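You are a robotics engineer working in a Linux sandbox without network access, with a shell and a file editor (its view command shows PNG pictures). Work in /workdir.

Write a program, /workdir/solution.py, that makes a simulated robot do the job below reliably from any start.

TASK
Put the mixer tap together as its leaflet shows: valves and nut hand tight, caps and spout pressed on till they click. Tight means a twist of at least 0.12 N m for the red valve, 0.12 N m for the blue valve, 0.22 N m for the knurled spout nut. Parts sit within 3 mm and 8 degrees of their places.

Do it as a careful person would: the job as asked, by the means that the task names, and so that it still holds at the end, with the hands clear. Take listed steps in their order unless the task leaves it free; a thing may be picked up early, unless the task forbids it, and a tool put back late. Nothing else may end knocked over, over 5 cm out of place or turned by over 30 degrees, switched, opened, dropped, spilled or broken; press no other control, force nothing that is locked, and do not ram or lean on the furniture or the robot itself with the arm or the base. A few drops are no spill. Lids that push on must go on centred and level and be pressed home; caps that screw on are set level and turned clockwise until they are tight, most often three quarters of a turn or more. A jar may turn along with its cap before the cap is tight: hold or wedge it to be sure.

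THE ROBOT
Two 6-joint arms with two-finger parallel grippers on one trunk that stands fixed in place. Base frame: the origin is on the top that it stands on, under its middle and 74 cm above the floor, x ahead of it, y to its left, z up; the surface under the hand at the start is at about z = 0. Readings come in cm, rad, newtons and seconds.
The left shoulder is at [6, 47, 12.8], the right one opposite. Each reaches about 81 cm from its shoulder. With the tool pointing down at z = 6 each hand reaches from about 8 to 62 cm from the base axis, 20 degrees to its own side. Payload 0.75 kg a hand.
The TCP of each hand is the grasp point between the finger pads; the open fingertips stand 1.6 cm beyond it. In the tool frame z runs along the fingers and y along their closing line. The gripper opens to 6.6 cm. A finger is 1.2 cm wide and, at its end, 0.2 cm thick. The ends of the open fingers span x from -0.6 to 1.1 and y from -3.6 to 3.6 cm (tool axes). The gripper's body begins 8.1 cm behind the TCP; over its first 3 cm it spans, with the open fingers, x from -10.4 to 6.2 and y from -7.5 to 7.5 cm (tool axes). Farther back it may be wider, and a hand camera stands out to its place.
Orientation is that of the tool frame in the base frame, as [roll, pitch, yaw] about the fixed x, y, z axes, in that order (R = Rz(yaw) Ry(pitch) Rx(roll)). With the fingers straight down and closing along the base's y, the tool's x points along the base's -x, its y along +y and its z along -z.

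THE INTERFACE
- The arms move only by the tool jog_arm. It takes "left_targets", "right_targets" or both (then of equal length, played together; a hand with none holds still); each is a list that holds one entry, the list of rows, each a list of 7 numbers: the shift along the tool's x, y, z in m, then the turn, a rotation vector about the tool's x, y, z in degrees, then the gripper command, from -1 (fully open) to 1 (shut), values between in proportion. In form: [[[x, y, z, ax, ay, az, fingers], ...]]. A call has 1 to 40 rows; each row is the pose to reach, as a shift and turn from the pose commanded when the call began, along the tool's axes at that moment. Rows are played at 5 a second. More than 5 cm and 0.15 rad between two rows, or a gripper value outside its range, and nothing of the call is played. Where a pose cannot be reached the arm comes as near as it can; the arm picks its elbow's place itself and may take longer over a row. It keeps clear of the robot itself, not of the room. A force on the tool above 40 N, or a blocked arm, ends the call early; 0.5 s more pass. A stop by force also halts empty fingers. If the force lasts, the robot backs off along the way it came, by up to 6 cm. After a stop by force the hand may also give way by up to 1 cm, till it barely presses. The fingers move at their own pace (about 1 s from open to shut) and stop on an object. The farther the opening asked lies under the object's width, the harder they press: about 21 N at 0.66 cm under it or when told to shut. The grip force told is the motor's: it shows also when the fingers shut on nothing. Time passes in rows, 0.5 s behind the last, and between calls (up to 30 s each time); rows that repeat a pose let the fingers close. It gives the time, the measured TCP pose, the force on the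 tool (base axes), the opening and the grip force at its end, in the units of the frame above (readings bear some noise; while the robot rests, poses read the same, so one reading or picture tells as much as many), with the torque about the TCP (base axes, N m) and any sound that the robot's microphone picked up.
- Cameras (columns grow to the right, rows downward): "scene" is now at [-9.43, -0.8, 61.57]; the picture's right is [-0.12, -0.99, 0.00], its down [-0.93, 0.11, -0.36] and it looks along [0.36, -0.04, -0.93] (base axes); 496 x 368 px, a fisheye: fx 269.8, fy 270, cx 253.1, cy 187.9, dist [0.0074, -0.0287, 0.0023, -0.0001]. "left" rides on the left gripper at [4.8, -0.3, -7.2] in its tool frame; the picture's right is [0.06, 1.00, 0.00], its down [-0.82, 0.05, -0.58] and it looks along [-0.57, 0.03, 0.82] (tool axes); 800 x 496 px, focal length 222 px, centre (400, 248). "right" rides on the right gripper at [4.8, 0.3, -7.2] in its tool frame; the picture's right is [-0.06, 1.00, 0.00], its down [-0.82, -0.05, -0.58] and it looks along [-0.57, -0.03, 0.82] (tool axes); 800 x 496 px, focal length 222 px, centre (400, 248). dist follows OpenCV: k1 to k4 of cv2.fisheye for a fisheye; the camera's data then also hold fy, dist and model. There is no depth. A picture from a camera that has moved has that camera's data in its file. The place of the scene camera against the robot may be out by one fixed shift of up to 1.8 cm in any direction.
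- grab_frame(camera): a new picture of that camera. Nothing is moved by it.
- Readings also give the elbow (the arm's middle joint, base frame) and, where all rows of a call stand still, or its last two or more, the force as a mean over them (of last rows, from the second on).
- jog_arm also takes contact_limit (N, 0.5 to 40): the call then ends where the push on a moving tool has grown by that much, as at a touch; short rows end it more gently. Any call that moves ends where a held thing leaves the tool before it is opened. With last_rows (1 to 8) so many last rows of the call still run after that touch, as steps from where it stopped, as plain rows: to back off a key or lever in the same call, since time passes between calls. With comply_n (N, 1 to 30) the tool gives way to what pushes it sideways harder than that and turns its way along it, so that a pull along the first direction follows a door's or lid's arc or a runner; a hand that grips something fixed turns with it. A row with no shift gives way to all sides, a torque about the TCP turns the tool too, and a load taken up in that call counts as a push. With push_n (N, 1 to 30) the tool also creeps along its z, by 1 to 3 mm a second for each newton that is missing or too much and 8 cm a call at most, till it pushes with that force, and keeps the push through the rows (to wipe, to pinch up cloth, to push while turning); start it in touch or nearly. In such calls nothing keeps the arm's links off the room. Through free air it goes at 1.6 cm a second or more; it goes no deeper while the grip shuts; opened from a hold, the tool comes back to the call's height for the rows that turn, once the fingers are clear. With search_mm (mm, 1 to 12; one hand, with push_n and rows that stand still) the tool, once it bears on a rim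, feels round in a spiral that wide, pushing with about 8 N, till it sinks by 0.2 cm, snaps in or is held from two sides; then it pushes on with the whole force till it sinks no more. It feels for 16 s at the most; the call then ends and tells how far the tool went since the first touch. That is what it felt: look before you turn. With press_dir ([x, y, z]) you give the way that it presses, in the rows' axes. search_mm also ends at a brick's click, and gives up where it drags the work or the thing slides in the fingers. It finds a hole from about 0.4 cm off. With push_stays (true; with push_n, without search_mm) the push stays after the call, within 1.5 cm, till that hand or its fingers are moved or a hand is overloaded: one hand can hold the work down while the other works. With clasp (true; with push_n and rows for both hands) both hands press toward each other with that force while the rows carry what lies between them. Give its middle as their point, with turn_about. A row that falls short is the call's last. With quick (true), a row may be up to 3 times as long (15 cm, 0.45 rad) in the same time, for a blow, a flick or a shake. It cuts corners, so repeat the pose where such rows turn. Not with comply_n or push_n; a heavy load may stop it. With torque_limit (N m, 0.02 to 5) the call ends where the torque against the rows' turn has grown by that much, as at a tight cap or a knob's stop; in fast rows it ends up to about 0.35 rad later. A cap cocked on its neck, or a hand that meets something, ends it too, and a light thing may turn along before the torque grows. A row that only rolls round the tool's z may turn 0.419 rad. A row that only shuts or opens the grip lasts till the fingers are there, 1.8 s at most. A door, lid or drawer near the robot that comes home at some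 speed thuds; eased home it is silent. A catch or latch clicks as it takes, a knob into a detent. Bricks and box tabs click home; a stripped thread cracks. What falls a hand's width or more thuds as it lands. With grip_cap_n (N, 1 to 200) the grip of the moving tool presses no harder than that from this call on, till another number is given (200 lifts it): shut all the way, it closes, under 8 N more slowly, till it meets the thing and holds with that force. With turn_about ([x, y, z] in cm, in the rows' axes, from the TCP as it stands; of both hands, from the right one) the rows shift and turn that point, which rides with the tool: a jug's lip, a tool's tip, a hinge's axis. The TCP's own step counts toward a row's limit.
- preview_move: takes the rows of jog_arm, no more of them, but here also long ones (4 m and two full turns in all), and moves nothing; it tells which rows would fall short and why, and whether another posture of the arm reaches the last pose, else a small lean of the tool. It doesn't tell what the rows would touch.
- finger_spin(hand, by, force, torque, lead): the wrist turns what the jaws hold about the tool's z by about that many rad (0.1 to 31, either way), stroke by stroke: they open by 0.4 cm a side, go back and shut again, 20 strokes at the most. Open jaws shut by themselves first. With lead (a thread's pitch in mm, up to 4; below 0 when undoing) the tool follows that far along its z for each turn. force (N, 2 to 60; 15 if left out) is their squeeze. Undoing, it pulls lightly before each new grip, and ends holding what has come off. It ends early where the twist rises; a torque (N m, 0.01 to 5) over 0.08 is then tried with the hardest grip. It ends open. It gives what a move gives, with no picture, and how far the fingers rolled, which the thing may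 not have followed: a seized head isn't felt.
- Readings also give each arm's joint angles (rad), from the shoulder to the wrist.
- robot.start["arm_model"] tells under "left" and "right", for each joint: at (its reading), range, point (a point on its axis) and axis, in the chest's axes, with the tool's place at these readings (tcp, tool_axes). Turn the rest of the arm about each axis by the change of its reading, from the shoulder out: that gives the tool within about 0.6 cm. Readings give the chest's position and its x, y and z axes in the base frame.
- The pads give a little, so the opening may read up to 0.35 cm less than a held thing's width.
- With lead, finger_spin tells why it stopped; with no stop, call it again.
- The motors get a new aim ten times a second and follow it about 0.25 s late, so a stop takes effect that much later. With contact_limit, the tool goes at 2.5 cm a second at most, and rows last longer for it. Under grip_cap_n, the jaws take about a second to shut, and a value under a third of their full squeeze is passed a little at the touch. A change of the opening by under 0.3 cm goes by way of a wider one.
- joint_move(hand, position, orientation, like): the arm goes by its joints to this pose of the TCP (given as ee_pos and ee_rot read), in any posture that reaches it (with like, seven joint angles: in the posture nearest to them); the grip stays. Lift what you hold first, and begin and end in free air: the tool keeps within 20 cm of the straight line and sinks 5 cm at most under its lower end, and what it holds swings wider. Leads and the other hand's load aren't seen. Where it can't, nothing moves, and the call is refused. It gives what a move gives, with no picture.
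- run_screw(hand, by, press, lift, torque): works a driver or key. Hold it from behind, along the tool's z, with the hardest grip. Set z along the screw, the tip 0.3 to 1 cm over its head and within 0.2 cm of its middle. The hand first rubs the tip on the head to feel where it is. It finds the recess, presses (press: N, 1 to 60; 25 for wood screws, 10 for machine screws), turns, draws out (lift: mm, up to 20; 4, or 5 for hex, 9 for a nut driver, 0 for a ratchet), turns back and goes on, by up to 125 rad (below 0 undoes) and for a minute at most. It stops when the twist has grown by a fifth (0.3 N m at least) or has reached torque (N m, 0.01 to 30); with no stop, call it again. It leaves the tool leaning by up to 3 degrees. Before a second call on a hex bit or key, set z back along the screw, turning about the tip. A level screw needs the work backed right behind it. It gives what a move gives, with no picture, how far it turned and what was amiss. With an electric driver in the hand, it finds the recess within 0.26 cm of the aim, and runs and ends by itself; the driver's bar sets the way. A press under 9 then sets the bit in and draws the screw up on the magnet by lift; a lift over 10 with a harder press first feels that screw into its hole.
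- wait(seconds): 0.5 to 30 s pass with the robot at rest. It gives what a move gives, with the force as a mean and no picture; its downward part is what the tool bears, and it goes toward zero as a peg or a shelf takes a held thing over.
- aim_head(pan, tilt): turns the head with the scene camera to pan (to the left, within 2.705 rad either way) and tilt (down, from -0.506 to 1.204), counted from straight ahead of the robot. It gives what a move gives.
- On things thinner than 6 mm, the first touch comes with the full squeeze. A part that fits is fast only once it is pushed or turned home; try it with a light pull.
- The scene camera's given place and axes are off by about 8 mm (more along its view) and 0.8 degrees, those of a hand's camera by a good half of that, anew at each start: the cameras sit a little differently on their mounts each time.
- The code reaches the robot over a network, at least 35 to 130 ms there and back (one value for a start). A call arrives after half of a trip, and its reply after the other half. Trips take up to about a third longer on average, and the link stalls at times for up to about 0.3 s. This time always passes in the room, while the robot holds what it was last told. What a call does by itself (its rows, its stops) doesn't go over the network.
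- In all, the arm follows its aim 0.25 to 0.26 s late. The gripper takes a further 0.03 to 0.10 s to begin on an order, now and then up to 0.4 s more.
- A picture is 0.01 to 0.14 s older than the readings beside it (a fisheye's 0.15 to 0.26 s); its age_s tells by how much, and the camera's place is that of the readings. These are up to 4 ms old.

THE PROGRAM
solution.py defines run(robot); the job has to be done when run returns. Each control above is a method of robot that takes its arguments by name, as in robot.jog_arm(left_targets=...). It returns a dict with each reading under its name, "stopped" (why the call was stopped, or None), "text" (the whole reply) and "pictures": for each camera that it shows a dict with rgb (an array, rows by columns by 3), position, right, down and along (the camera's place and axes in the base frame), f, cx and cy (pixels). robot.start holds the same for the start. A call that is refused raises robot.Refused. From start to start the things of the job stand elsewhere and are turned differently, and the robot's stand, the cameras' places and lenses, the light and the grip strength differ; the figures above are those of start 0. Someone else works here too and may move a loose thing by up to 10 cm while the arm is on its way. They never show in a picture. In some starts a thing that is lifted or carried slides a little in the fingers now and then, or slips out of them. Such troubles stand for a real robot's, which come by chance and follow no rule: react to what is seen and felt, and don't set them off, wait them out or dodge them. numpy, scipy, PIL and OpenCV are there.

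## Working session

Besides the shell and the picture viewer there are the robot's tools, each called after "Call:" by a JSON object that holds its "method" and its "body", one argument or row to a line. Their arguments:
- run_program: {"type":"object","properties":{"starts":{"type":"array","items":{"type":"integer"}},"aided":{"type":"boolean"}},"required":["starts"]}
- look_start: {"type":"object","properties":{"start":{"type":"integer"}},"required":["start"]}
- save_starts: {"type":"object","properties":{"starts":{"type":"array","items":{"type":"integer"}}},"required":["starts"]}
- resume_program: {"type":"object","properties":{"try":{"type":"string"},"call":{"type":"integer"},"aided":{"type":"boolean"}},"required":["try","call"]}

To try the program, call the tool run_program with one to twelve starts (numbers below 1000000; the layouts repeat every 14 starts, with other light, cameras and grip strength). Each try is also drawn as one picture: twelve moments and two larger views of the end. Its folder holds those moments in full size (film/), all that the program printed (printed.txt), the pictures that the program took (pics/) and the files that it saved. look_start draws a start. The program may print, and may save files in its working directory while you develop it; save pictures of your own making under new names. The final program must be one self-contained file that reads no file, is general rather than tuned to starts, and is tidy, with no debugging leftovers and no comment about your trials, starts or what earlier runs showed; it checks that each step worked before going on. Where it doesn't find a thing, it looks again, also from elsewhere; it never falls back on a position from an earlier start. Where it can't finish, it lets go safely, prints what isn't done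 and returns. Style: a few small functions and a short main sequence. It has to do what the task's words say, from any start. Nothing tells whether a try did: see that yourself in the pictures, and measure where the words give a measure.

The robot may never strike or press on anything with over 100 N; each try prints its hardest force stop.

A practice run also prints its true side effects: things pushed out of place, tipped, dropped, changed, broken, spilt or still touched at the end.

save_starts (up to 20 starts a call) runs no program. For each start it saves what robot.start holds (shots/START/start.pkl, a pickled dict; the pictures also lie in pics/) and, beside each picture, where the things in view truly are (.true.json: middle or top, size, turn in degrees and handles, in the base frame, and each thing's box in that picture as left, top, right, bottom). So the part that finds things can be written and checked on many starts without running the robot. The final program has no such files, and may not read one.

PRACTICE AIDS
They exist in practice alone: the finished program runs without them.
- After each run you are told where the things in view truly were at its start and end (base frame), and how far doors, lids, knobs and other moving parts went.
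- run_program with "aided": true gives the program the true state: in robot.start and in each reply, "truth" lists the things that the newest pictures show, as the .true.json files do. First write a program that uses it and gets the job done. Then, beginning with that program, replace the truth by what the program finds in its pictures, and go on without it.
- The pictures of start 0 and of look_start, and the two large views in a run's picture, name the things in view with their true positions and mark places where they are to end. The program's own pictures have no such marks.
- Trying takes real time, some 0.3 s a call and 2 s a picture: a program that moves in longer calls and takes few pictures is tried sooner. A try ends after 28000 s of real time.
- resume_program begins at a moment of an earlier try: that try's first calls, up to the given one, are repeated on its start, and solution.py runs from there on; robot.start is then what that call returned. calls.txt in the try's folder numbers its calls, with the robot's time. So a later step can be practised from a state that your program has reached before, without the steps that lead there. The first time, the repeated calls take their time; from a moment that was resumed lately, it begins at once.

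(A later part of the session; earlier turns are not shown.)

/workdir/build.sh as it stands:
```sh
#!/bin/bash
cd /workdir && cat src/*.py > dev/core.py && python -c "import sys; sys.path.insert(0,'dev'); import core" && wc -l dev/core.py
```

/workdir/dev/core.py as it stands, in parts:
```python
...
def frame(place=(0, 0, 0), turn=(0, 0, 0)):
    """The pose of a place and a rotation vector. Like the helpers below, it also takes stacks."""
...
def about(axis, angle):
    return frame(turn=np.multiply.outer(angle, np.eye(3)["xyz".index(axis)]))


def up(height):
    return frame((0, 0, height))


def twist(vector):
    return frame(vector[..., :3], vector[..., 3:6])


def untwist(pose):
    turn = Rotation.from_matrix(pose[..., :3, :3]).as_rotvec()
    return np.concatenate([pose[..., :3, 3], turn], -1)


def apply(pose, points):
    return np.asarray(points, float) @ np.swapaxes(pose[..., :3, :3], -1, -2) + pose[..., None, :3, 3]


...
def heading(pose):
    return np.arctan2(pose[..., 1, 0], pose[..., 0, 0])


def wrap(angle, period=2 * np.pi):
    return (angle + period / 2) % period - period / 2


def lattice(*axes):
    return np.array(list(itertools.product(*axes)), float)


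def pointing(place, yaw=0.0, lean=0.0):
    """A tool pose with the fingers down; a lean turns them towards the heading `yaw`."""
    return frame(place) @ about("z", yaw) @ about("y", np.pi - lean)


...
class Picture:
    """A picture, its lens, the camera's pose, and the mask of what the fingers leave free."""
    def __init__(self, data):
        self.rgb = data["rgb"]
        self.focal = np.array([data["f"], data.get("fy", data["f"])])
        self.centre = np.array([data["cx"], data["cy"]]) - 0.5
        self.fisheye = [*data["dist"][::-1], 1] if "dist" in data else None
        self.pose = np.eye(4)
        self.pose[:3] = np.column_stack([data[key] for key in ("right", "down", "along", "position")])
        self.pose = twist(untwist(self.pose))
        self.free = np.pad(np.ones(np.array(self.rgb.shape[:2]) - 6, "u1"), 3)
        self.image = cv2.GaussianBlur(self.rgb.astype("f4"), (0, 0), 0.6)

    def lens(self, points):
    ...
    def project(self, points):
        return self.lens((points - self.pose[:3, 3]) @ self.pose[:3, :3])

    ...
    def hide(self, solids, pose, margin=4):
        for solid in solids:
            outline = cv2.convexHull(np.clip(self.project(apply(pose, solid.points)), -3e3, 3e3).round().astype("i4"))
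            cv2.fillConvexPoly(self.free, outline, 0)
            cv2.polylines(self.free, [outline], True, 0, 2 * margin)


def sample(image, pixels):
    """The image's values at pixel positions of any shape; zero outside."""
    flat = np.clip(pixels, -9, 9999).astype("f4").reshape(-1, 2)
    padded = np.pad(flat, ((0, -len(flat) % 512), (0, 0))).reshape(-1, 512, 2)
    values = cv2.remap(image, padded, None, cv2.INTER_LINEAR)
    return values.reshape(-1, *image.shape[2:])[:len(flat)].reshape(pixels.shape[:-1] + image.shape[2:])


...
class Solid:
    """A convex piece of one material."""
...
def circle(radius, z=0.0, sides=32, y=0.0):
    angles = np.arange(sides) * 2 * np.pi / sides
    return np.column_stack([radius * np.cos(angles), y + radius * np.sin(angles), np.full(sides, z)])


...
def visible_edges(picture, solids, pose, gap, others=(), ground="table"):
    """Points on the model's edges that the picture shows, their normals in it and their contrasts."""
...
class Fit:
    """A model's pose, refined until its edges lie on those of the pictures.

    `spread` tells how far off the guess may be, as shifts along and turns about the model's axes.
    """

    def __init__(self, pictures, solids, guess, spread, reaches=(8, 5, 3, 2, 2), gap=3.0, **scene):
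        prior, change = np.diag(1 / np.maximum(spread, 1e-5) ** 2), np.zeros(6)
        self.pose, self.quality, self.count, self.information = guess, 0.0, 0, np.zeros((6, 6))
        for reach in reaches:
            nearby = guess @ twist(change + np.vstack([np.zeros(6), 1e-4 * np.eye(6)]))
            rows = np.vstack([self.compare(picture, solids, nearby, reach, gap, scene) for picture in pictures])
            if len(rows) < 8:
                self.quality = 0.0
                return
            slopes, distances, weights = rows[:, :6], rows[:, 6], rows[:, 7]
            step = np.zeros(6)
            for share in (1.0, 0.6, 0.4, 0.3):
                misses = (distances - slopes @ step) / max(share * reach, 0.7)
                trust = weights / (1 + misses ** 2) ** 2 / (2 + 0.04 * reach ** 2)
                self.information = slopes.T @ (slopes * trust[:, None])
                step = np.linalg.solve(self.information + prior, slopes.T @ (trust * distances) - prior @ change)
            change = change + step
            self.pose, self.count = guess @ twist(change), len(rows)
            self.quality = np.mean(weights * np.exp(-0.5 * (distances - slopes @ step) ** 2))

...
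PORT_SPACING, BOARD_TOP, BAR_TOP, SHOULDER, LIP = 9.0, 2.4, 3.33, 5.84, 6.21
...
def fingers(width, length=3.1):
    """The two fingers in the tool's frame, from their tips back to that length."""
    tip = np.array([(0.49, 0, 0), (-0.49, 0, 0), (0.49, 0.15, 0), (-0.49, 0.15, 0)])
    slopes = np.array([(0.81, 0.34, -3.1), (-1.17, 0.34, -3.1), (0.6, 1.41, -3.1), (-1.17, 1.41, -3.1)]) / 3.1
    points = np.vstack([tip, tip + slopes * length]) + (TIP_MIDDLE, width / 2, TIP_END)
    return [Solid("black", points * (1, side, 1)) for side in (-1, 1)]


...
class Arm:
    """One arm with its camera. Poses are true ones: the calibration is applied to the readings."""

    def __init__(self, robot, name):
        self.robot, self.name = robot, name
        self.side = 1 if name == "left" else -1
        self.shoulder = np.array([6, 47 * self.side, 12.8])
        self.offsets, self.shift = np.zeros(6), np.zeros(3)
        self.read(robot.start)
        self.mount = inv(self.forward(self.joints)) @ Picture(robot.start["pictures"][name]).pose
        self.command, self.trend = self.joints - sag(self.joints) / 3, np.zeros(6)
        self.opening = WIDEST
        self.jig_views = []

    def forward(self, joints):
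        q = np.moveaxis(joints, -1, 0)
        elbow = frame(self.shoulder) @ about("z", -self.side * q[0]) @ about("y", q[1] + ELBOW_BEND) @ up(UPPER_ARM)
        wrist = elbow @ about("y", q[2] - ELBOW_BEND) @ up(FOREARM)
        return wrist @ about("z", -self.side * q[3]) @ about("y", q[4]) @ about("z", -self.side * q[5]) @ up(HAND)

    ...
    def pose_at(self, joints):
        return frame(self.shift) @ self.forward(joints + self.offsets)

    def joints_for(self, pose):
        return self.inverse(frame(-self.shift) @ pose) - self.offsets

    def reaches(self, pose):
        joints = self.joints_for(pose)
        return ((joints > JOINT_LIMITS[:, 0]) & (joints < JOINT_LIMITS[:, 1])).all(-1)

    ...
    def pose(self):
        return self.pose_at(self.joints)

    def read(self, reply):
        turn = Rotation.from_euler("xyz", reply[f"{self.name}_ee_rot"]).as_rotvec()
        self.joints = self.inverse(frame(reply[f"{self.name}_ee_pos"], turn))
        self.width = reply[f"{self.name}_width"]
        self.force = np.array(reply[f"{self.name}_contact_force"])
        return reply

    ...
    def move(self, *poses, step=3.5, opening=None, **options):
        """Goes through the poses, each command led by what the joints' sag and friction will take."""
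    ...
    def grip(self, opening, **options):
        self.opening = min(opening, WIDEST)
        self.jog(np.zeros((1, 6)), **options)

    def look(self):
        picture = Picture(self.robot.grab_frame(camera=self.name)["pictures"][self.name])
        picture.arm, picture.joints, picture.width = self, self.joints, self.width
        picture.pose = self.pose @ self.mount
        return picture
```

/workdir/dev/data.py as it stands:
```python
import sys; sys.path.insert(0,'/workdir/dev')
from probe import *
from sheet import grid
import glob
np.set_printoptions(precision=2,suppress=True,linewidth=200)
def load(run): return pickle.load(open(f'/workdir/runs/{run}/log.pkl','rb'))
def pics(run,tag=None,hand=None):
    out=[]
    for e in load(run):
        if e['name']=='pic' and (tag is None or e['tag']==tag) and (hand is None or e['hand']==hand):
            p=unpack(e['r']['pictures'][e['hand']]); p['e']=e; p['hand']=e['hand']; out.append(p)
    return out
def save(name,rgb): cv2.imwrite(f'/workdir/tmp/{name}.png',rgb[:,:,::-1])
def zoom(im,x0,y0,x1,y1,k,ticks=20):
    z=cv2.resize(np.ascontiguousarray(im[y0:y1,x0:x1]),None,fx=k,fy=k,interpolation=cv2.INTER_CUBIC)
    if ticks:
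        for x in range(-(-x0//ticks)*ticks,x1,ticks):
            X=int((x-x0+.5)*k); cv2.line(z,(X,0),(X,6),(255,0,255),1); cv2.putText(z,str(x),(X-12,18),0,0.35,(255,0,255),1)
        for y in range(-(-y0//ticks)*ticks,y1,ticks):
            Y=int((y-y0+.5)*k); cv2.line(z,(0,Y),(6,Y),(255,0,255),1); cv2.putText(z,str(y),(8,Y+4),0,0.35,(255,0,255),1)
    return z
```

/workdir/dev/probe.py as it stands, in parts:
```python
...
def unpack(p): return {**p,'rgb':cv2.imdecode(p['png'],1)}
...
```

View /workdir/tmp/a.png

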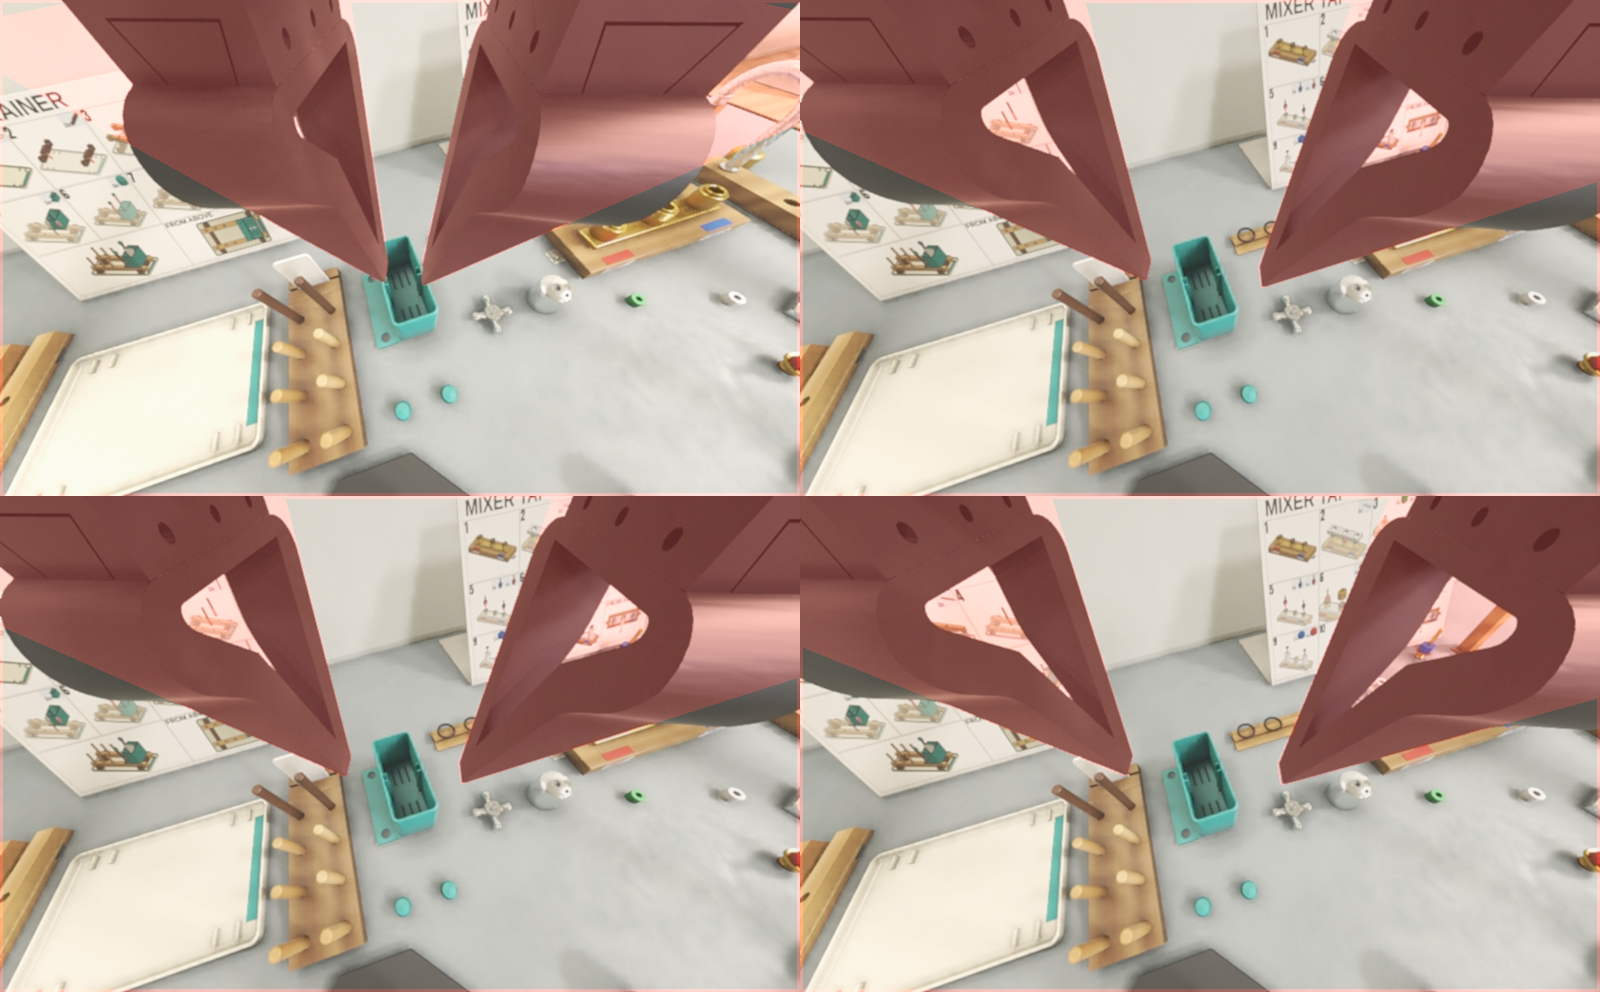

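```bash
cd /workdir && python - <<'E'
import re
s=open('src/20_vision.py').read()
s=s.replace('''    `spread` tells how far off the guess may be, as shifts along and turns about the model's axes.
    """

    def __init__(self, pictures, solids, guess, spread, reaches=(8, 5, 3, 2, 2), gap=3.0, **scene):
        prior, change = np.diag(1 / np.maximum(spread, 1e-5) ** 2), np.zeros(6)
''','''    `spread` tells how far off the guess may be, as shifts along and turns about the pivot's axes.
    """

    def __init__(self, pictures, solids, guess, spread, reaches=(8, 5, 3, 2, 2), gap=3.0, pivot=None, **scene):
        pivot = guess if pivot is None else pivot
        prior, change, local = np.diag(1 / np.maximum(spread, 1e-5) ** 2), np.zeros(6), inv(pivot) @ guess
''')
s=s.replace("nearby = guess @ twist(change + np.vstack([np.zeros(6), 1e-4 * np.eye(6)]))","nearby = pivot @ twist(change + np.vstack([np.zeros(6), 1e-4 * np.eye(6)])) @ local")
s=s.replace("self.pose, self.count = guess @ twist(change), len(rows)","self.pose, self.count = pivot @ twist(change) @ local, len(rows)")
s+='''
def colour_masks(picture):
    logs = np.log(picture.image + 12)
    red_green, green_blue = logs[..., 0] - logs[..., 1], logs[..., 1] - logs[..., 2]
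    red = (red_green > 0.75) & (green_blue < 0.4)
    blue = (red_green + green_blue < -0.6) & (green_blue < -0.25)
    wood = (red_green + green_blue > 0.4) & (red_green > 0) & ~red
    dark = picture.image.max(2) < 90
    return dict(red=red, blue=blue, wood=wood, table=~(red | blue | wood), dark=dark, light=~dark)


def colour_search(picture, probes, guess, spread, pivot, seed=0):
    """The pose near the guess that puts most of the probe points on their colours."""
    masks, random, best = colour_masks(picture), np.random.default_rng(seed), np.zeros(6)
    for blur, share in ((10, 1), (6, 0.5), (4, 0.25), (2, 0.12), (1.5, 0.06)):
        changes = np.vstack([best, best + random.normal(size=(1500, 6)) * spread * share])
        poses = pivot @ twist(changes) @ inv(pivot) @ guess
        scores = -0.3 * ((changes / np.maximum(spread, 1e-9)) ** 2).sum(1)
        for colour, points, weight in probes:
            mask = cv2.GaussianBlur(((masks[colour] - 0.3) * picture.free).astype("f4"), (0, 0), blur)
            scores += weight * sample(mask, picture.project(apply(poses, points))).sum(1)
        best = changes[scores.argmax()]
    return pivot @ twist(best) @ inv(pivot) @ guess

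'''
open('src/20_vision.py','w').write(s)
s=open('src/40_arm.py').read()
s=s.replace('self.offsets, self.shift = np.zeros(6), np.zeros(3)','self.base, self.offsets = np.eye(4), np.zeros(6)')
s=s.replace('frame(self.shift) @ self.forward','self.base @ self.forward').replace('frame(-self.shift) @ pose','inv(self.base) @ pose')
s=s.replace('"""One arm with its camera. Poses are true ones: the calibration is applied to the readings."""','"""One arm with its camera. Its poses are calibrated and given in the jig\'s frame."""')
s=s.replace('''        picture.pose = self.pose @ self.mount
''','''        picture.pose = self.pose @ self.mount
        picture.hide(fingers(self.width, 8) + knuckles(self.width), self.pose, margin=3)
''')
open('src/40_arm.py','w').write(s)
s=open('src/30_models.py').read()
s+='''
def knuckles(width):
    points = lattice((-2, 2.5), (1.6, 3.5), (-3.5, -5.5)) + (0, width / 2, 0)
    return [Solid("black", points * (1, side, 1)) for side in (-1, 1)]

'''
open('src/30_models.py','w').write(s)
E
cat > src/50_calibration.py <<'E'

# ---------------------------------------------------------------- calibration

JIG_PROBES = [("red", lattice([-4], np.linspace(7, 11, 6), [BOARD_TOP]), 3),
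              ("blue", lattice([-4], np.linspace(-11, -7, 6), [BOARD_TOP]), 3),
              ("wood", lattice((-4.7, 4.4), np.linspace(-13.8, 13.8, 14), [BOARD_TOP]), 1),
              ("wood", lattice((-4, -1.3, 1.3, 4), (-13.8, 13.8), [BOARD_TOP]), 1),
              ("wood", lattice([-4], (-12, -6, 6, 12), [BOARD_TOP]), 1),
              ("table", lattice([5.6], np.linspace(-13.8, 13.8, 14), [BOARD_TOP]), 1),
              ("table", lattice([-5.7], np.linspace(-13.8, 13.8, 14), [0]), 1),
              ("table", lattice((-4, -1.3, 1.3, 4), (-15.6, 15.6), [1]), 1)]


def find_jig(picture):
    """The jig's pose in the base frame, from a picture of the scene camera."""
    masks, best = colour_masks(picture), (-np.inf, None)
    masks = {colour: cv2.GaussianBlur(mask.astype("f4"), (0, 0), 1.5) for colour, mask in masks.items()}
    for yaw in np.radians(np.arange(-45, 46, 5)):
        poses = frame(lattice(np.arange(15, 60), np.arange(-35, 36), [0])) @ about("z", yaw)
        scores = sum(weight * sample(masks[colour], picture.project(apply(poses, points))).sum(1)
                     for colour, points, weight in JIG_PROBES)
        best = max(best, (scores.max(), poses[scores.argmax()]), key=lambda entry: entry[0])
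    return Fit([picture], JIG, best[1], (1, 1, 0.7, 0.015, 0.015, 0.05), (4, 3, 2, 2))


def calibrate_mount(arm, picture):
    """Finds how the camera sits on the hand, from the open fingers in its picture."""
    picture.pose, picture.free[3:-3, 3:-3] = arm.mount, 1
    solids = fingers(picture.width)
    points, normals, _ = visible_edges(picture, solids, np.eye(4), 3)
    points, normals = points[points[:, 2] > -1.2], normals[points[:, 2] > -1.2]
    outward = 0.12 * normals @ arm.mount[:3, :2].T
    probes = [("dark", points - outward, 1), ("light", points + outward, 1)]
    guess = colour_search(picture, probes, np.eye(4), np.array([0.5, 0.5, 0.5, 0, 0, 0]), np.eye(4))
    picture.free[int(picture.project(apply(guess, [(-1.3, 0, -1.2)]))[0, 1]):] = 0
    picture.hide(knuckles(picture.width), guess)
    fit = Fit([picture], solids, guess, (0.4, 0.4, 0.4, 0.008, 0.008, 0.008))
    if fit.quality > 0.45:
        arm.mount = inv(fit.pose) @ arm.mount
    return fit.quality


def sight_jig(picture, solids):
    """Fits the jig in a hand camera's picture; a good fit also refines the arm's calibration."""
    arm = picture.arm
    tool = arm.pose_at(picture.joints)
    picture.pose = tool @ arm.mount
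    spread = np.array([1.5, 1.5, 1, 0.06, 0.06, 0.06]) / (1 if len(arm.jig_views) < 3 else 3)
    for attempt in range(4):
        guess = colour_search(picture, JIG_PROBES, np.eye(4), spread, tool, attempt) if attempt else np.eye(4)
        fit = Fit([picture], solids, guess, spread, (10, 6, 4, 3, 2, 2), gap=4, pivot=tool)
        if fit.quality > 0.42 and fit.count > 120:
            noise = inv(fit.information + 1e-3 * np.eye(6)) * 4 + np.diag([0.05] * 3 + [0.002] * 3) ** 2
            arm.jig_views.append((picture.joints, inv(fit.pose) @ tool, np.linalg.cholesky(inv(noise)).T))
            calibrate_arm(arm)
            return fit
    return None


def calibrate_arm(arm):
    """Solves for the joints' offsets and the base's pose that explain all views of the jig."""
    joints, seen, weights = map(np.array, zip(*arm.jig_views))
    spread = np.array([0.015, 0.015, 0.015, 0.05, 0.05, 0.05, 1.5, 1.5, 1, 0.003, 0.003, 0.015])

    def misses(errors):
        told = arm.first_base @ twist(errors[6:]) @ arm.forward(joints + errors[:6])
        scaled = np.einsum("nij,nj->ni", weights, untwist(inv(told) @ seen))
        return np.r_[(scaled / (1 + (scaled ** 2).sum(1, keepdims=True) / 20) ** 0.25).ravel(), errors / spread]

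    errors = least_squares(misses, np.r_[arm.offsets, untwist(inv(arm.first_base) @ arm.base)]).x
    arm.offsets, arm.base = errors[:6], arm.first_base @ twist(errors[6:])

E
./build.sh && cat > dev/off.py <<'E'
from data import *
import core as C, time
JIG={0:(33.33,-4),6:(33.33,-4),2:(33.33,-9),7:(33.33,-9),9:(33.33,-9),10:(38.33,-14)}
def jig_of(k): return np.r_[JIG.get(k%14,(38.33,-4)),0]
class Fake:
    def __init__(s,L): s.L=L; s.start=s.un(L[0]['r'])
    def un(s,r): return {**r,'pictures':{c:unpack(p) for c,p in r['pictures'].items()}}
    def grab_frame(s,camera): return s.un(s.e['r'])
DEG=np.array([1,1,1,57.3,57.3,57.3])
def draw(p,solids,T,k=1,im=None,col=(0,255,0),**kw):
    im=cv2.resize(p.rgb,None,fx=k,fy=k,interpolation=cv2.INTER_CUBIC) if im is None else im
    X=C.visible_edges(p,solids,T,2.0/k**.5,**kw)[0]
    if len(X):
      for u,v in (p.project(C.apply(T,X))+.5)*k-.5: cv2.circle(im,(int(round(u)),int(round(v))),0,col,1)
    return im
E
cat > dev/t.py <<'E'
from off import *
for k in (0,2,3,4,7,10):
    L=load(f'006_start{k}'); R=Fake(L); t=time.time()
    e=[e for e in L if e['name']=='pic' and e['hand']=='scene'][0]
    f=C.find_jig(C.Picture(unpack(e['r']['pictures']['scene']))); print(k,f.quality,C.untwist(f.pose)*DEG-np.r_[jig_of(k),0,0,0],time.time()-t)
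    for h in SIDE:
        a=C.Arm(R,h); a.base=a.first_base=C.inv(C.frame([*f.pose[:2,3],0],[0,0,C.heading(f.pose)])); m0=a.mount; out=[]; t=time.time()
        for i,e in enumerate(e for e in L if e['name']=='pic' and e['hand']==h and e['tag']!='fingers'):
            R.e=e; a.read(e['r'])
            if i==0: q=C.calibrate_mount(a,a.look()); print('  mount',q,C.untwist(m0@C.inv(a.mount))*DEG)
            p=a.look(); T=a.pose; g=C.sight_jig(p,C.JIG)
            out.append('-' if g is None else '%.2f/%.2f'%(g.quality,np.linalg.norm(C.untwist(C.inv(T)@g.pose@T)[:3])))
        print('  ',' '.join(out),'\n  ',a.offsets*57.3,(C.untwist(a.base)+np.r_[jig_of(k),0,0,0])*DEG,time.time()-t)
E
python dev/t.py
```

```text
536 dev/core.py
0 0.46048234887889017 [ 0.01  0.1   0.58  0.22 -0.43 -1.11] 0.7262063026428223
  mount 0.5316246262141089 [-0.28 -0.22 -0.24  0.   -0.08  0.12]
   - 0.51/1.56 0.55/0.60 - 0.48/0.53 - 0.51/0.18 0.55/0.04 0.52/0.02 0.50/0.22 0.56/0.14 0.48/0.10 0.51/0.19 0.56/0.06 0.49/0.14 0.47/0.07 0.48/0.09 0.58/0.06 0.56/0.06 0.49/0.08 0.51/0.07 0.54/0.09 0.53/0.13 
   [ 1.21  0.74 -0.18 -4.56  1.02  0.76] [ 0.14 -0.45  0.2  -0.1   0.21 -0.14] 3.9491512775421143
  mount 0.5688986622418203 [ 0.72  0.44 -0.3   0.02 -0.21 -0.31]
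   - 0.52/0.41 0.54/0.40 0.48/0.38 0.45/0.12 0.45/0.12 0.46/0.22 0.46/0.33 0.51/0.18 0.50/0.11 0.53/0.16 0.47/0.28 0.55/0.08 0.48/0.14 0.55/0.12 0.49/0.06 0.44/0.06 0.50/0.11 0.50/0.28 0.45/0.09 0.48/0.05 0.49/0.12 0.47/0.15 
   [-0.91  0.38  0.43  2.02  0.23  1.07] [ 0.23 -0.14  0.64  0.18  0.23  0.31] 2.440554141998291
2 0.4622859592402951 [ 1.67 -0.45  0.72 -0.15 -0.21  0.64] 0.7132294178009033
  mount 0.5351248997215312 [-0.14 -0.23  0.43  0.07 -0.12 -0.07]
   - - 0.57/1.98 - 0.52/2.37 - 0.54/2.19 - 0.55/2.17 0.46/2.28 0.46/2.30 0.54/2.33 0.54/2.27 0.50/2.14 0.52/2.16 0.51/1.88 0.53/2.37 0.49/2.31 0.47/2.29 0.47/2.33 0.57/2.34 0.46/1.96 0.50/2.14 
   [-0.  0. -0. -0. -0.  0.] [-1.56  0.84 -0.    0.    0.   -0.64] 8.510756731033325
  mount 0.6444058357899614 [-0.02  0.19 -0.04 -0.12  0.03 -0.11]
   - 0.56/2.65 0.58/2.17 0.57/1.82 0.50/2.32 0.45/1.91 0.52/2.07 - 0.53/1.73 - 0.58/2.03 0.60/1.94 0.54/1.94 - - 0.56/1.72 - 0.45/1.76 - - 0.45/2.19 - - 
   [-0. -0. -0. -0. -0. -0.] [-1.56  0.84  0.   -0.   -0.   -0.64] 13.189873218536377
3 0.47567615350749465 [ 0.74  0.15  0.8  -0.01 -0.31  0.04] 0.6141130924224854
  mount 0.5945211457890321 [ 0.12  0.18 -0.17  0.09 -0.16 -0.  ]
   - - 0.60/0.79 - 0.51/0.68 - 0.53/0.71 0.56/0.77 0.59/0.80 0.56/0.72 0.57/0.69 0.52/0.59 0.52/0.73 0.49/0.61 0.55/0.77 0.56/0.81 0.54/0.64 0.49/0.54 0.60/0.78 0.57/0.84 0.55/0.74 0.52/0.71 0.60/0.82 
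   [0. 0. 0. 0. 0. 0.] [-0.74 -0.12  0.    0.    0.   -0.04] 6.922407865524292
  mount 0.5116181655660802 [ 0.75  0.19 -0.11 -0.08  0.06 -0.11]
   - - 0.46/1.15 0.45/0.88 0.47/1.10 - 0.43/0.98 0.54/1.09 0.49/1.02 0.47/1.18 0.46/1.12 0.46/1.08 0.47/1.12 0.52/1.03 0.44/1.13 0.43/1.18 0.49/0.98 - - 0.51/1.04 0.47/1.02 0.56/1.08 0.47/1.17 
   [0. 0. 0. 0. 0. 0.] [-0.74 -0.12  0.    0.    0.   -0.04] 8.427025318145752
4 0.4846603857445388 [ 1.66  1.05  0.66  0.06 -0.2   0.11] 0.6984376907348633
  mount 0.5865703123017958 [ 0.11 -0.09 -0.58  0.15 -0.11 -0.07]
   - 0.51/1.23 0.55/1.03 - - 0.46/0.43 0.47/0.33 - 0.46/0.95 0.48/1.15 0.55/0.84 0.44/0.79 0.47/1.21 0.47/1.15 0.48/1.01 0.44/0.67 0.46/0.65 0.54/0.85 0.52/0.99 0.48/1.12 0.53/1.21 0.49/0.18 0.53/0.08 
   [-0.43  0.21 -0.99  2.79 -3.71  1.92] [-1.43  0.46  0.06 -0.18  0.35  0.32] 9.019500732421875
  mount 0.5826699158093533 [ 0.02  0.25  0.42 -0.16  0.15  0.17]
   - - 0.46/1.99 0.46/2.10 - - 0.43/2.18 0.45/2.19 0.45/2.09 - - - 0.45/2.14 - 0.45/2.15 0.46/2.06 0.45/2.22 - - 0.51/2.26 0.43/2.14 - 0.46/2.23 
   [-0. -0. -0. -0. -0. -0.] [-1.65 -0.98  0.   -0.   -0.   -0.11] 11.338280439376831
7 0.43224338385762207 [ 0.68 -0.62  0.64 -0.13 -0.16 -0.07] 0.6568059921264648
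  mount 0.5820901695298014 [ 0.41 -0.23 -0.37  0.17  0.   -0.4 ]
   - 0.47/0.75 0.53/0.89 - 0.48/0.43 - 0.50/0.17 0.45/0.11 0.50/0.20 0.46/0.15 0.53/0.06 0.57/0.30 0.49/0.23 0.47/0.12 0.49/0.15 0.47/0.03 0.52/0.09 0.48/0.13 0.45/0.05 0.51/0.10 0.52/0.22 0.50/0.13 0.47/0.04 
   [-0.55 -0.69  0.28  3.55  1.01  0.2 ] [ 1.03  0.53 -0.18 -0.23  0.27  0.16] 3.878472328186035
  mount 0.583969789296666 [ 0.51  0.09  0.   -0.09 -0.12 -0.03]
   - 0.49/0.89 0.51/0.09 0.45/0.65 0.45/0.14 - 0.47/0.17 0.53/0.10 0.45/0.12 0.52/0.05 0.44/0.28 0.52/0.12 0.50/0.12 0.42/0.11 0.50/0.12 0.50/0.15 0.50/0.11 0.51/0.06 0.46/0.06 0.50/0.08 0.50/0.15 0.46/0.09 0.45/0.17 
   [ 0.03  0.46 -0.3  -0.04 -2.58  1.25] [-0.88 -0.01  0.29  0.2   0.2   0.03] 3.263249635696411
10 0.46231414361364437 [-0.3  -0.23  0.02 -0.1   0.35 -0.36] 0.6454257965087891
  mount 0.6202992189039817 [-0.42 -0.01  0.23  0.07  0.16 -0.06]
   - - - - 0.50/0.67 - 0.51/0.17 0.49/0.64 0.50/0.24 0.45/0.38 0.48/0.25 0.47/0.11 0.47/0.25 0.46/0.18 0.46/0.11 0.44/0.17 0.46/0.14 0.42/0.36 0.46/0.14 0.47/0.20 0.45/0.14 0.43/0.29 0.49/0.19 
   [ 0.  0.  0.  0.  0. -0.] [ 0.21 -0.01 -0.    0.    0.    0.36] 7.742470979690552
  mount 0.5190400262294431 [ 0.39  0.45  0.12 -0.09 -0.05 -0.24]
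   0.49/0.71 0.50/0.24 0.50/0.63 0.47/0.53 0.51/0.55 0.43/0.62 0.50/0.65 0.48/0.70 0.52/0.54 0.43/0.71 0.54/0.65 0.46/0.56 0.52/0.57 0.46/0.58 0.49/0.80 0.46/0.55 0.54/0.55 0.51/0.73 0.45/0.61 0.53/0.66 0.53/0.62 0.48/0.51 0.51/0.72 
   [-0.  0.  0. -0.  0.  0.] [ 0.21 -0.01 -0.    0.    0.    0.36] 5.273647308349609
```

```bash
cd /workdir && sed -i 's/errors = least_squares(misses, .*/errors = least_squares(misses, np.zeros(12), x_scale=spread).x/' src/50_calibration.py && ./build.sh && python dev/t.py | grep -v mount
```

```text
536 dev/core.py
0 0.46048234887889017 [ 0.01  0.1   0.58  0.22 -0.43 -1.11] 0.7322509288787842
   - 0.51/1.56 0.55/0.60 - 0.48/0.53 - 0.51/0.18 0.55/0.04 0.52/0.02 0.50/0.22 0.56/0.14 0.48/0.10 0.51/0.19 0.56/0.05 0.49/0.14 0.47/0.07 0.48/0.09 0.58/0.06 0.56/0.06 0.49/0.07 0.51/0.07 0.54/0.09 0.53/0.13 
   [ 1.21  0.74 -0.18 -4.56  1.02  0.76] [ 0.14 -0.45  0.2  -0.1   0.21 -0.14] 4.045098781585693
   - 0.52/0.41 0.54/0.40 0.48/0.38 0.45/0.13 0.45/0.12 0.46/0.22 0.46/0.33 0.52/0.18 0.50/0.11 0.53/0.16 0.47/0.28 0.55/0.08 0.48/0.14 0.55/0.12 0.49/0.06 0.44/0.06 0.50/0.11 0.50/0.28 0.45/0.09 0.48/0.05 0.49/0.12 0.47/0.15 
   [-0.91  0.38  0.43  2.02  0.23  1.07] [ 0.23 -0.14  0.64  0.18  0.23  0.31] 2.5297443866729736
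2 0.4622859592402951 [ 1.67 -0.45  0.72 -0.15 -0.21  0.64] 0.6903092861175537
   - - 0.57/1.98 - 0.52/0.63 - 0.55/0.27 0.51/0.30 0.56/0.13 0.51/0.06 0.46/0.04 0.55/0.13 0.54/0.12 0.51/0.15 0.54/0.09 0.53/0.23 0.54/0.22 0.50/0.04 0.49/0.05 0.47/0.05 0.57/0.14 0.52/0.08 0.51/0.13 
   [-0.33 -0.2  -0.09 -1.32  2.84 -0.68] [ 0.35 -0.08  0.   -0.23  0.41 -0.86] 4.71687126159668
   - 0.56/2.65 0.58/0.34 0.56/0.27 0.57/0.07 0.51/0.18 0.55/0.16 0.51/0.06 0.59/0.12 0.50/0.08 0.58/0.14 0.60/0.08 0.54/0.19 0.50/0.12 0.55/0.17 0.57/0.03 0.55/0.05 0.61/0.10 0.54/0.06 0.57/0.15 0.60/0.05 0.57/0.12 0.57/0.06 
   [ 0.72  0.65 -0.32 -3.68 -2.93 -4.45] [-1.26  0.34  0.15  0.05  0.09  0.15] 2.930205821990967
3 0.47567615350749465 [ 0.74  0.15  0.8  -0.01 -0.31  0.04] 0.6351706981658936
   - - 0.60/0.79 - 0.52/0.37 - 0.53/0.37 0.57/0.53 0.59/0.23 0.56/0.09 0.57/0.12 0.56/0.10 0.52/0.07 0.49/0.08 0.56/0.12 0.57/0.14 0.54/0.08 0.56/0.07 0.60/0.10 0.57/0.22 0.55/0.10 0.52/0.03 0.61/0.22 
   [-0.03  0.26 -0.25  0.15 -0.3   1.46] [-0.2   0.02  0.4  -0.22  0.34 -0.15] 4.621451139450073
   - - 0.46/1.15 0.45/0.60 0.46/0.50 - 0.42/0.14 0.55/0.21 0.49/0.06 0.48/0.18 0.46/0.16 0.46/0.11 0.47/0.11 0.52/0.08 0.44/0.18 0.43/0.30 0.49/0.08 - 0.46/0.05 0.51/0.04 0.47/0.16 0.56/0.07 0.47/0.19 
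   [ 0.05  1.06 -0.05 -1.29 -0.79 -0.14] [-0.28  0.09  0.69  0.06  0.05  0.14] 4.655540943145752
4 0.4846603857445388 [ 1.66  1.05  0.66  0.06 -0.2   0.11] 0.5602025985717773
   - 0.51/1.23 0.55/0.57 - - 0.46/0.29 0.48/0.17 0.51/0.36 0.46/0.15 0.49/0.32 0.56/0.10 0.46/0.15 0.51/0.33 0.48/0.29 0.50/0.26 0.45/0.03 0.46/0.15 0.55/0.16 0.53/0.29 0.49/0.15 0.54/0.29 0.49/0.14 0.53/0.11 
   [-0.38  0.21 -0.91  2.87 -3.83  1.97] [-1.38  0.57  0.12 -0.25  0.42  0.25] 4.280231475830078
   - - 0.46/1.99 0.46/0.84 - - 0.44/0.59 0.46/0.29 0.45/0.07 0.45/0.24 0.48/0.08 0.45/0.29 0.45/0.03 0.42/0.19 0.48/0.20 0.49/0.24 0.47/0.18 0.44/0.17 0.47/0.16 0.51/0.05 0.45/0.05 - 0.47/0.12 
   [-0.32  0.07  0.46  0.33  1.4  -1.63] [ 0.7  -0.13  0.51  0.31  0.23  0.23] 5.738755464553833
7 0.43224338385762207 [ 0.68 -0.62  0.64 -0.13 -0.16 -0.07] 0.6883320808410645
   - 0.47/0.75 0.53/0.89 - 0.48/0.43 - 0.50/0.17 0.45/0.11 0.50/0.20 0.46/0.15 0.53/0.06 0.57/0.30 0.49/0.23 0.47/0.12 0.49/0.15 0.47/0.03 0.52/0.09 0.48/0.13 0.44/0.05 0.51/0.10 0.52/0.22 0.50/0.13 0.47/0.04 
   [-0.55 -0.69  0.29  3.54  1.01  0.2 ] [ 1.03  0.53 -0.18 -0.23  0.27  0.16] 3.8751025199890137
   - 0.49/0.89 0.51/0.09 0.45/0.65 0.45/0.14 - 0.47/0.17 0.53/0.10 0.45/0.12 0.52/0.05 0.44/0.28 0.52/0.12 0.50/0.12 0.42/0.11 0.50/0.12 0.50/0.15 0.50/0.11 0.51/0.06 0.46/0.06 0.50/0.08 0.50/0.15 0.46/0.09 0.45/0.17 
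   [ 0.03  0.46 -0.3  -0.04 -2.58  1.25] [-0.88 -0.01  0.29  0.2   0.2   0.03] 3.36830472946167
10 0.46231414361364437 [-0.3  -0.23  0.02 -0.1   0.35 -0.36] 0.6460964679718018
   - - - - 0.50/0.67 - 0.51/0.50 0.49/0.56 0.51/0.23 0.47/0.07 0.49/0.12 0.49/0.12 0.47/0.09 0.48/0.10 0.46/0.03 0.47/0.09 0.47/0.06 0.42/0.11 0.47/0.03 0.50/0.10 0.48/0.07 0.45/0.06 0.49/0.05 
   [-0.11  0.13 -0.48  2.09  0.91 -3.23] [ 0.76  0.31 -0.29 -0.06  0.01  0.33] 5.523876905441284
   0.49/0.71 0.50/0.52 0.50/0.57 0.47/0.08 0.51/0.08 0.43/0.22 0.50/0.21 0.48/0.25 0.52/0.06 0.49/0.11 0.54/0.09 0.48/0.24 0.52/0.18 0.47/0.18 0.49/0.14 0.49/0.25 0.54/0.09 0.51/0.05 0.45/0.10 0.53/0.04 0.53/0.02 0.48/0.22 0.51/0.06 
   [-0.49  0.65 -0.25  0.63  1.7   0.63] [ 0.47  0.19  0.51  0.23  0.22 -0.06] 2.089456081390381
```

```bash
cd /workdir && python - <<'E'
s=open('src/20_vision.py').read()
s=s.replace('''        self.rgb = data["rgb"]
''','''        self.image = cv2.GaussianBlur(data["rgb"], (0, 0), 0.6)
''').replace('''        self.free = np.pad(np.ones(np.array(self.rgb.shape[:2]) - 6, "u1"), 3)
        self.image = cv2.GaussianBlur(self.rgb.astype("f4"), (0, 0), 0.6)
''','''        self.free = np.pad(np.ones(np.array(self.image.shape[:2]) - 6, "u1"), 3)
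''').replace('np.log(picture.image + 12)','np.log(picture.image.astype("f4") + 12)')
open('src/20_vision.py','w').write(s)
s=open('dev/off.py').read().replace('p.rgb','p.image'); open('dev/off.py','w').write(s)
E
./build.sh; cat > dev/harness.py <<'E'
"""dev only: logging proxy round the robot"""
import pickle, time, traceback, os, re, copy
import numpy as np, cv2
import core as C
cv2.setNumThreads(1)
np.set_printoptions(precision=2,suppress=True,linewidth=200)
JIG={0:(33.33,-4),6:(33.33,-4),2:(33.33,-9),7:(33.33,-9),9:(33.33,-9),10:(38.33,-14)}
START=int((re.findall(r'start(\d+)',os.getcwd()) or [0])[0]); JIGAT=np.r_[JIG.get(START%14,(38.33,-4)),0]
CALLS=[]; PICS=[]; TRUTH={}; S=dict(n=0,t=0,tag='')
class Proxy:
    def __init__(s,robot): s._r=robot; s.start=robot.start; s.Refused=robot.Refused; s.note('start',{},robot.start)
    def note(s,name,kw,r):
        S['t']=r.get('time',S['t']); S['last']=r
        for t in r.get('truth',[]): TRUTH[t['name'],tuple(t['centre'])]=t
        for c,p in r.get('pictures',{}).items(): p['file']=os.getcwd()+f"/pics/{S['n']:03d}_{c}.png"; p['truth']=r.get('truth')
        CALLS.append(dict(n=S['n'],name=name,kw=kw,tag=S['tag'],r={k:v for k,v in r.items() if k!='pictures'}))
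    def __getattr__(s,name):
        def call(**kw):
            try: r=getattr(s._r,name)(**kw)
            except s.Refused as e: print('REFUSED',name,e); raise
            S['n']+=1; s.note(name,kw,r); return r
        return call
_init=C.Picture.__init__
def init(s,data):
    _init(s,data); s.file=data.get('file'); s.tag=S['tag']; s.truth=data.get('truth'); s.data={k:v for k,v in data.items() if k!='rgb'}
C.Picture.__init__=init
_look=C.Arm.look
def look(s,*a,**k):
    p=_look(s,*a,**k); PICS.append(dict(data=p.data,tag=p.tag,hand=s.name,joints=p.joints,width=p.width,pose=p.pose,tool=s.pose,n=S['n'])); return p
C.Arm.look=look
def strip(a): return {k:v for k,v in vars(a).items() if k!='robot'}
def dump(**extra): pickle.dump(dict(calls=CALLS,pics=PICS,truth=TRUTH,**extra),open('log.pkl','wb'))
E
cat > dev/exp.py <<'E'
from harness import *
from core import *
rad=np.radians
def setup(robot):
    arms=[Arm(robot,h) for h in ('left','right')]
    for a in arms: a.move(pointing((25,38*a.side,28),-a.side*.4))
    robot.aim_head(pan=0,tilt=1.0)
    f=find_jig(Picture(robot.grab_frame(camera='scene')['pictures']['scene']))
    for a in arms:
        B=a.base=a.first_base=inv(frame([*f.pose[:2,3],0],[0,0,heading(f.pose)])); S['tag']='cal'
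        print('mount',calibrate_mount(a,a.look())); out=[]
        for x,y,z,yaw,lean in ((-4,18,24,-60,0),(-4,8,22,-20,0),(-7,4,15,0,5),(-3,9,14,-80,-5),(0,12,14,-130,0),(-8,12,14,-35,20),(-4,6,16,40,-5),(-3,3,12,-30,-8)):
            P=pointing((x,y*a.side,z),rad(yaw*a.side),rad(lean))
            if not a.reaches(P): P=frame((-3,3*a.side,0))@P
            if not a.reaches(P): out.append('x'); continue
            a.move(P); T=a.pose; g=sight_jig(a.look(),JIG); out.append('-' if g is None else '%.2f/%.2f'%(g.quality,norm(untwist(inv(T)@g.pose@T)[:3])))
        print(*out); a.move(up(12)@a.pose if a.reaches(up(12)@a.pose) else pointing((-10,10*a.side,24),-a.side*.8),park(a))
    return arms
def park(a): return a.base@pointing((25,38*a.side,28),-a.side*.4)
def natural(a,p): d=p-apply(a.base,[a.shoulder])[0]; return np.arctan2(d[1],d[0])
def truth(name): return [(np.array(t['centre'])-JIGAT,t) for (n,c),t in TRUTH.items() if name in n]
E
cat > solution.py <<'E'
import sys; sys.path.insert(0,'/workdir/dev')
from exp import *
LIST={3:[('blue valve',(18,-29),1.9,4.2,0),('handle',(30,24),.4,5,45),('shroud',(22,5),2.5,6.4,0)],
      11:[('nut',(23,-33),1.2,6.4,0),('red index',(32,-43),.4,4,0),('seal',(47,22),1.25,5,0)],
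      13:[('blue index',(16,-36),.4,4,0),('handle',(21,23),.4,6.6,0),('seat',(30,-14),.6,3,0)],
      8:[('plate',(15,-5),.3,6.6,0),('red valve',(16,-30),1.9,4.2,0)]}
def run(robot):
    robot=Proxy(robot); arms=[]
    try:
        arms=setup(robot)
        for name,near,tip,op,dyaw in LIST[START]:
            p,t=min(truth(name),key=lambda e:norm(e[0][:2]+JIGAT[:2]-near)); a,b=arms if near[1]>-3 else arms[::-1]
            yaw=natural(a,p)
            if name=='handle': yaw+=wrap(rad(t['yaw']+dyaw)-yaw,np.pi/2)
            if name=='plate': yaw+=wrap(rad(t['yaw'])-yaw,np.pi)
            if name=='seal': yaw=-np.pi/2
            P=pointing((*p[:2],tip+1.6),yaw)@frame((-.2,0,0)); print(name,p,t['yaw'],a.name,a.reaches(P))
            hi=up(16)@P
            if not a.reaches(hi): hi=up(10)@P
            S['tag']=name+' table'; a.move(hi,opening=6.6); a.move(up(max(2,t['size'][2]-tip+.5))@P@frame((-2,0,0))); a.look()
            a.move(up(max(2,t['size'][2]-tip+.5))@P,opening=op); r=a.move(P,step=1,contact_limit=8); print(' down',r['stopped'],(a.pose-P)[:3,3]); a.look()
            a.grip(0); print(' width',a.width,S['last'][a.name+'_grasp_force']); S['tag']=name+' held'; a.look()
            r=a.move(hi); print(' up',r['stopped'],a.width)
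            show=a.base@pointing((27,0,20),-a.side*.8); r=a.move(show); print(' show',r['stopped'],a.width); a.look()
            S['tag']=name+' shown'; d=14 if name=='plate' else 4
            V=b.base@pointing((27,(d+7)*b.side,19),-b.side*np.pi/2,rad(85)); V1=b.base@pointing((27,d*b.side,19),-b.side*np.pi/2,rad(85))
            b.move(V); r=b.move(V1); print(' watch',r['stopped'],b.reaches(V1)); b.look(); a.look()
            a.move(a.base@pointing((27,0,21),-a.side*np.pi/2,rad(35))); b.look(); a.look()
            a.move(show); b.move(V); b.look()
            a.move(a.base@pointing((27,0,20),-a.side*np.pi/2)); b.look(); b.move(park(b))
            a.move(hi); a.move(up(1)@P); r=a.move(up(-.3)@P,step=.3,contact_limit=3); print(' back',r['stopped'],(a.pose-P)[:3,3],a.width); a.grip(op); a.move(hi); a.move(park(a),opening=6.6)
        a=arms[1]; S['tag']='spout'
        for x,y,z,yaw,lean in ((-4,-18,14,-10,40),(4,-12,15,-70,35),(2,-32,14,50,40),(4,-23,22,0,10),(4,-23,22,90,0)) if START==8 else ():
            P=pointing((x,y,z),rad(yaw),rad(lean)); print(a.reaches(P))
            if a.reaches(P): a.move(pointing((x-3,y,23),rad(yaw),rad(lean)),P); a.look(); a.move(pointing((x-3,y,23),rad(yaw),rad(lean)))
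    finally: dump(arms=[strip(a) for a in arms])
E
```

```text
535 dev/core.py
```

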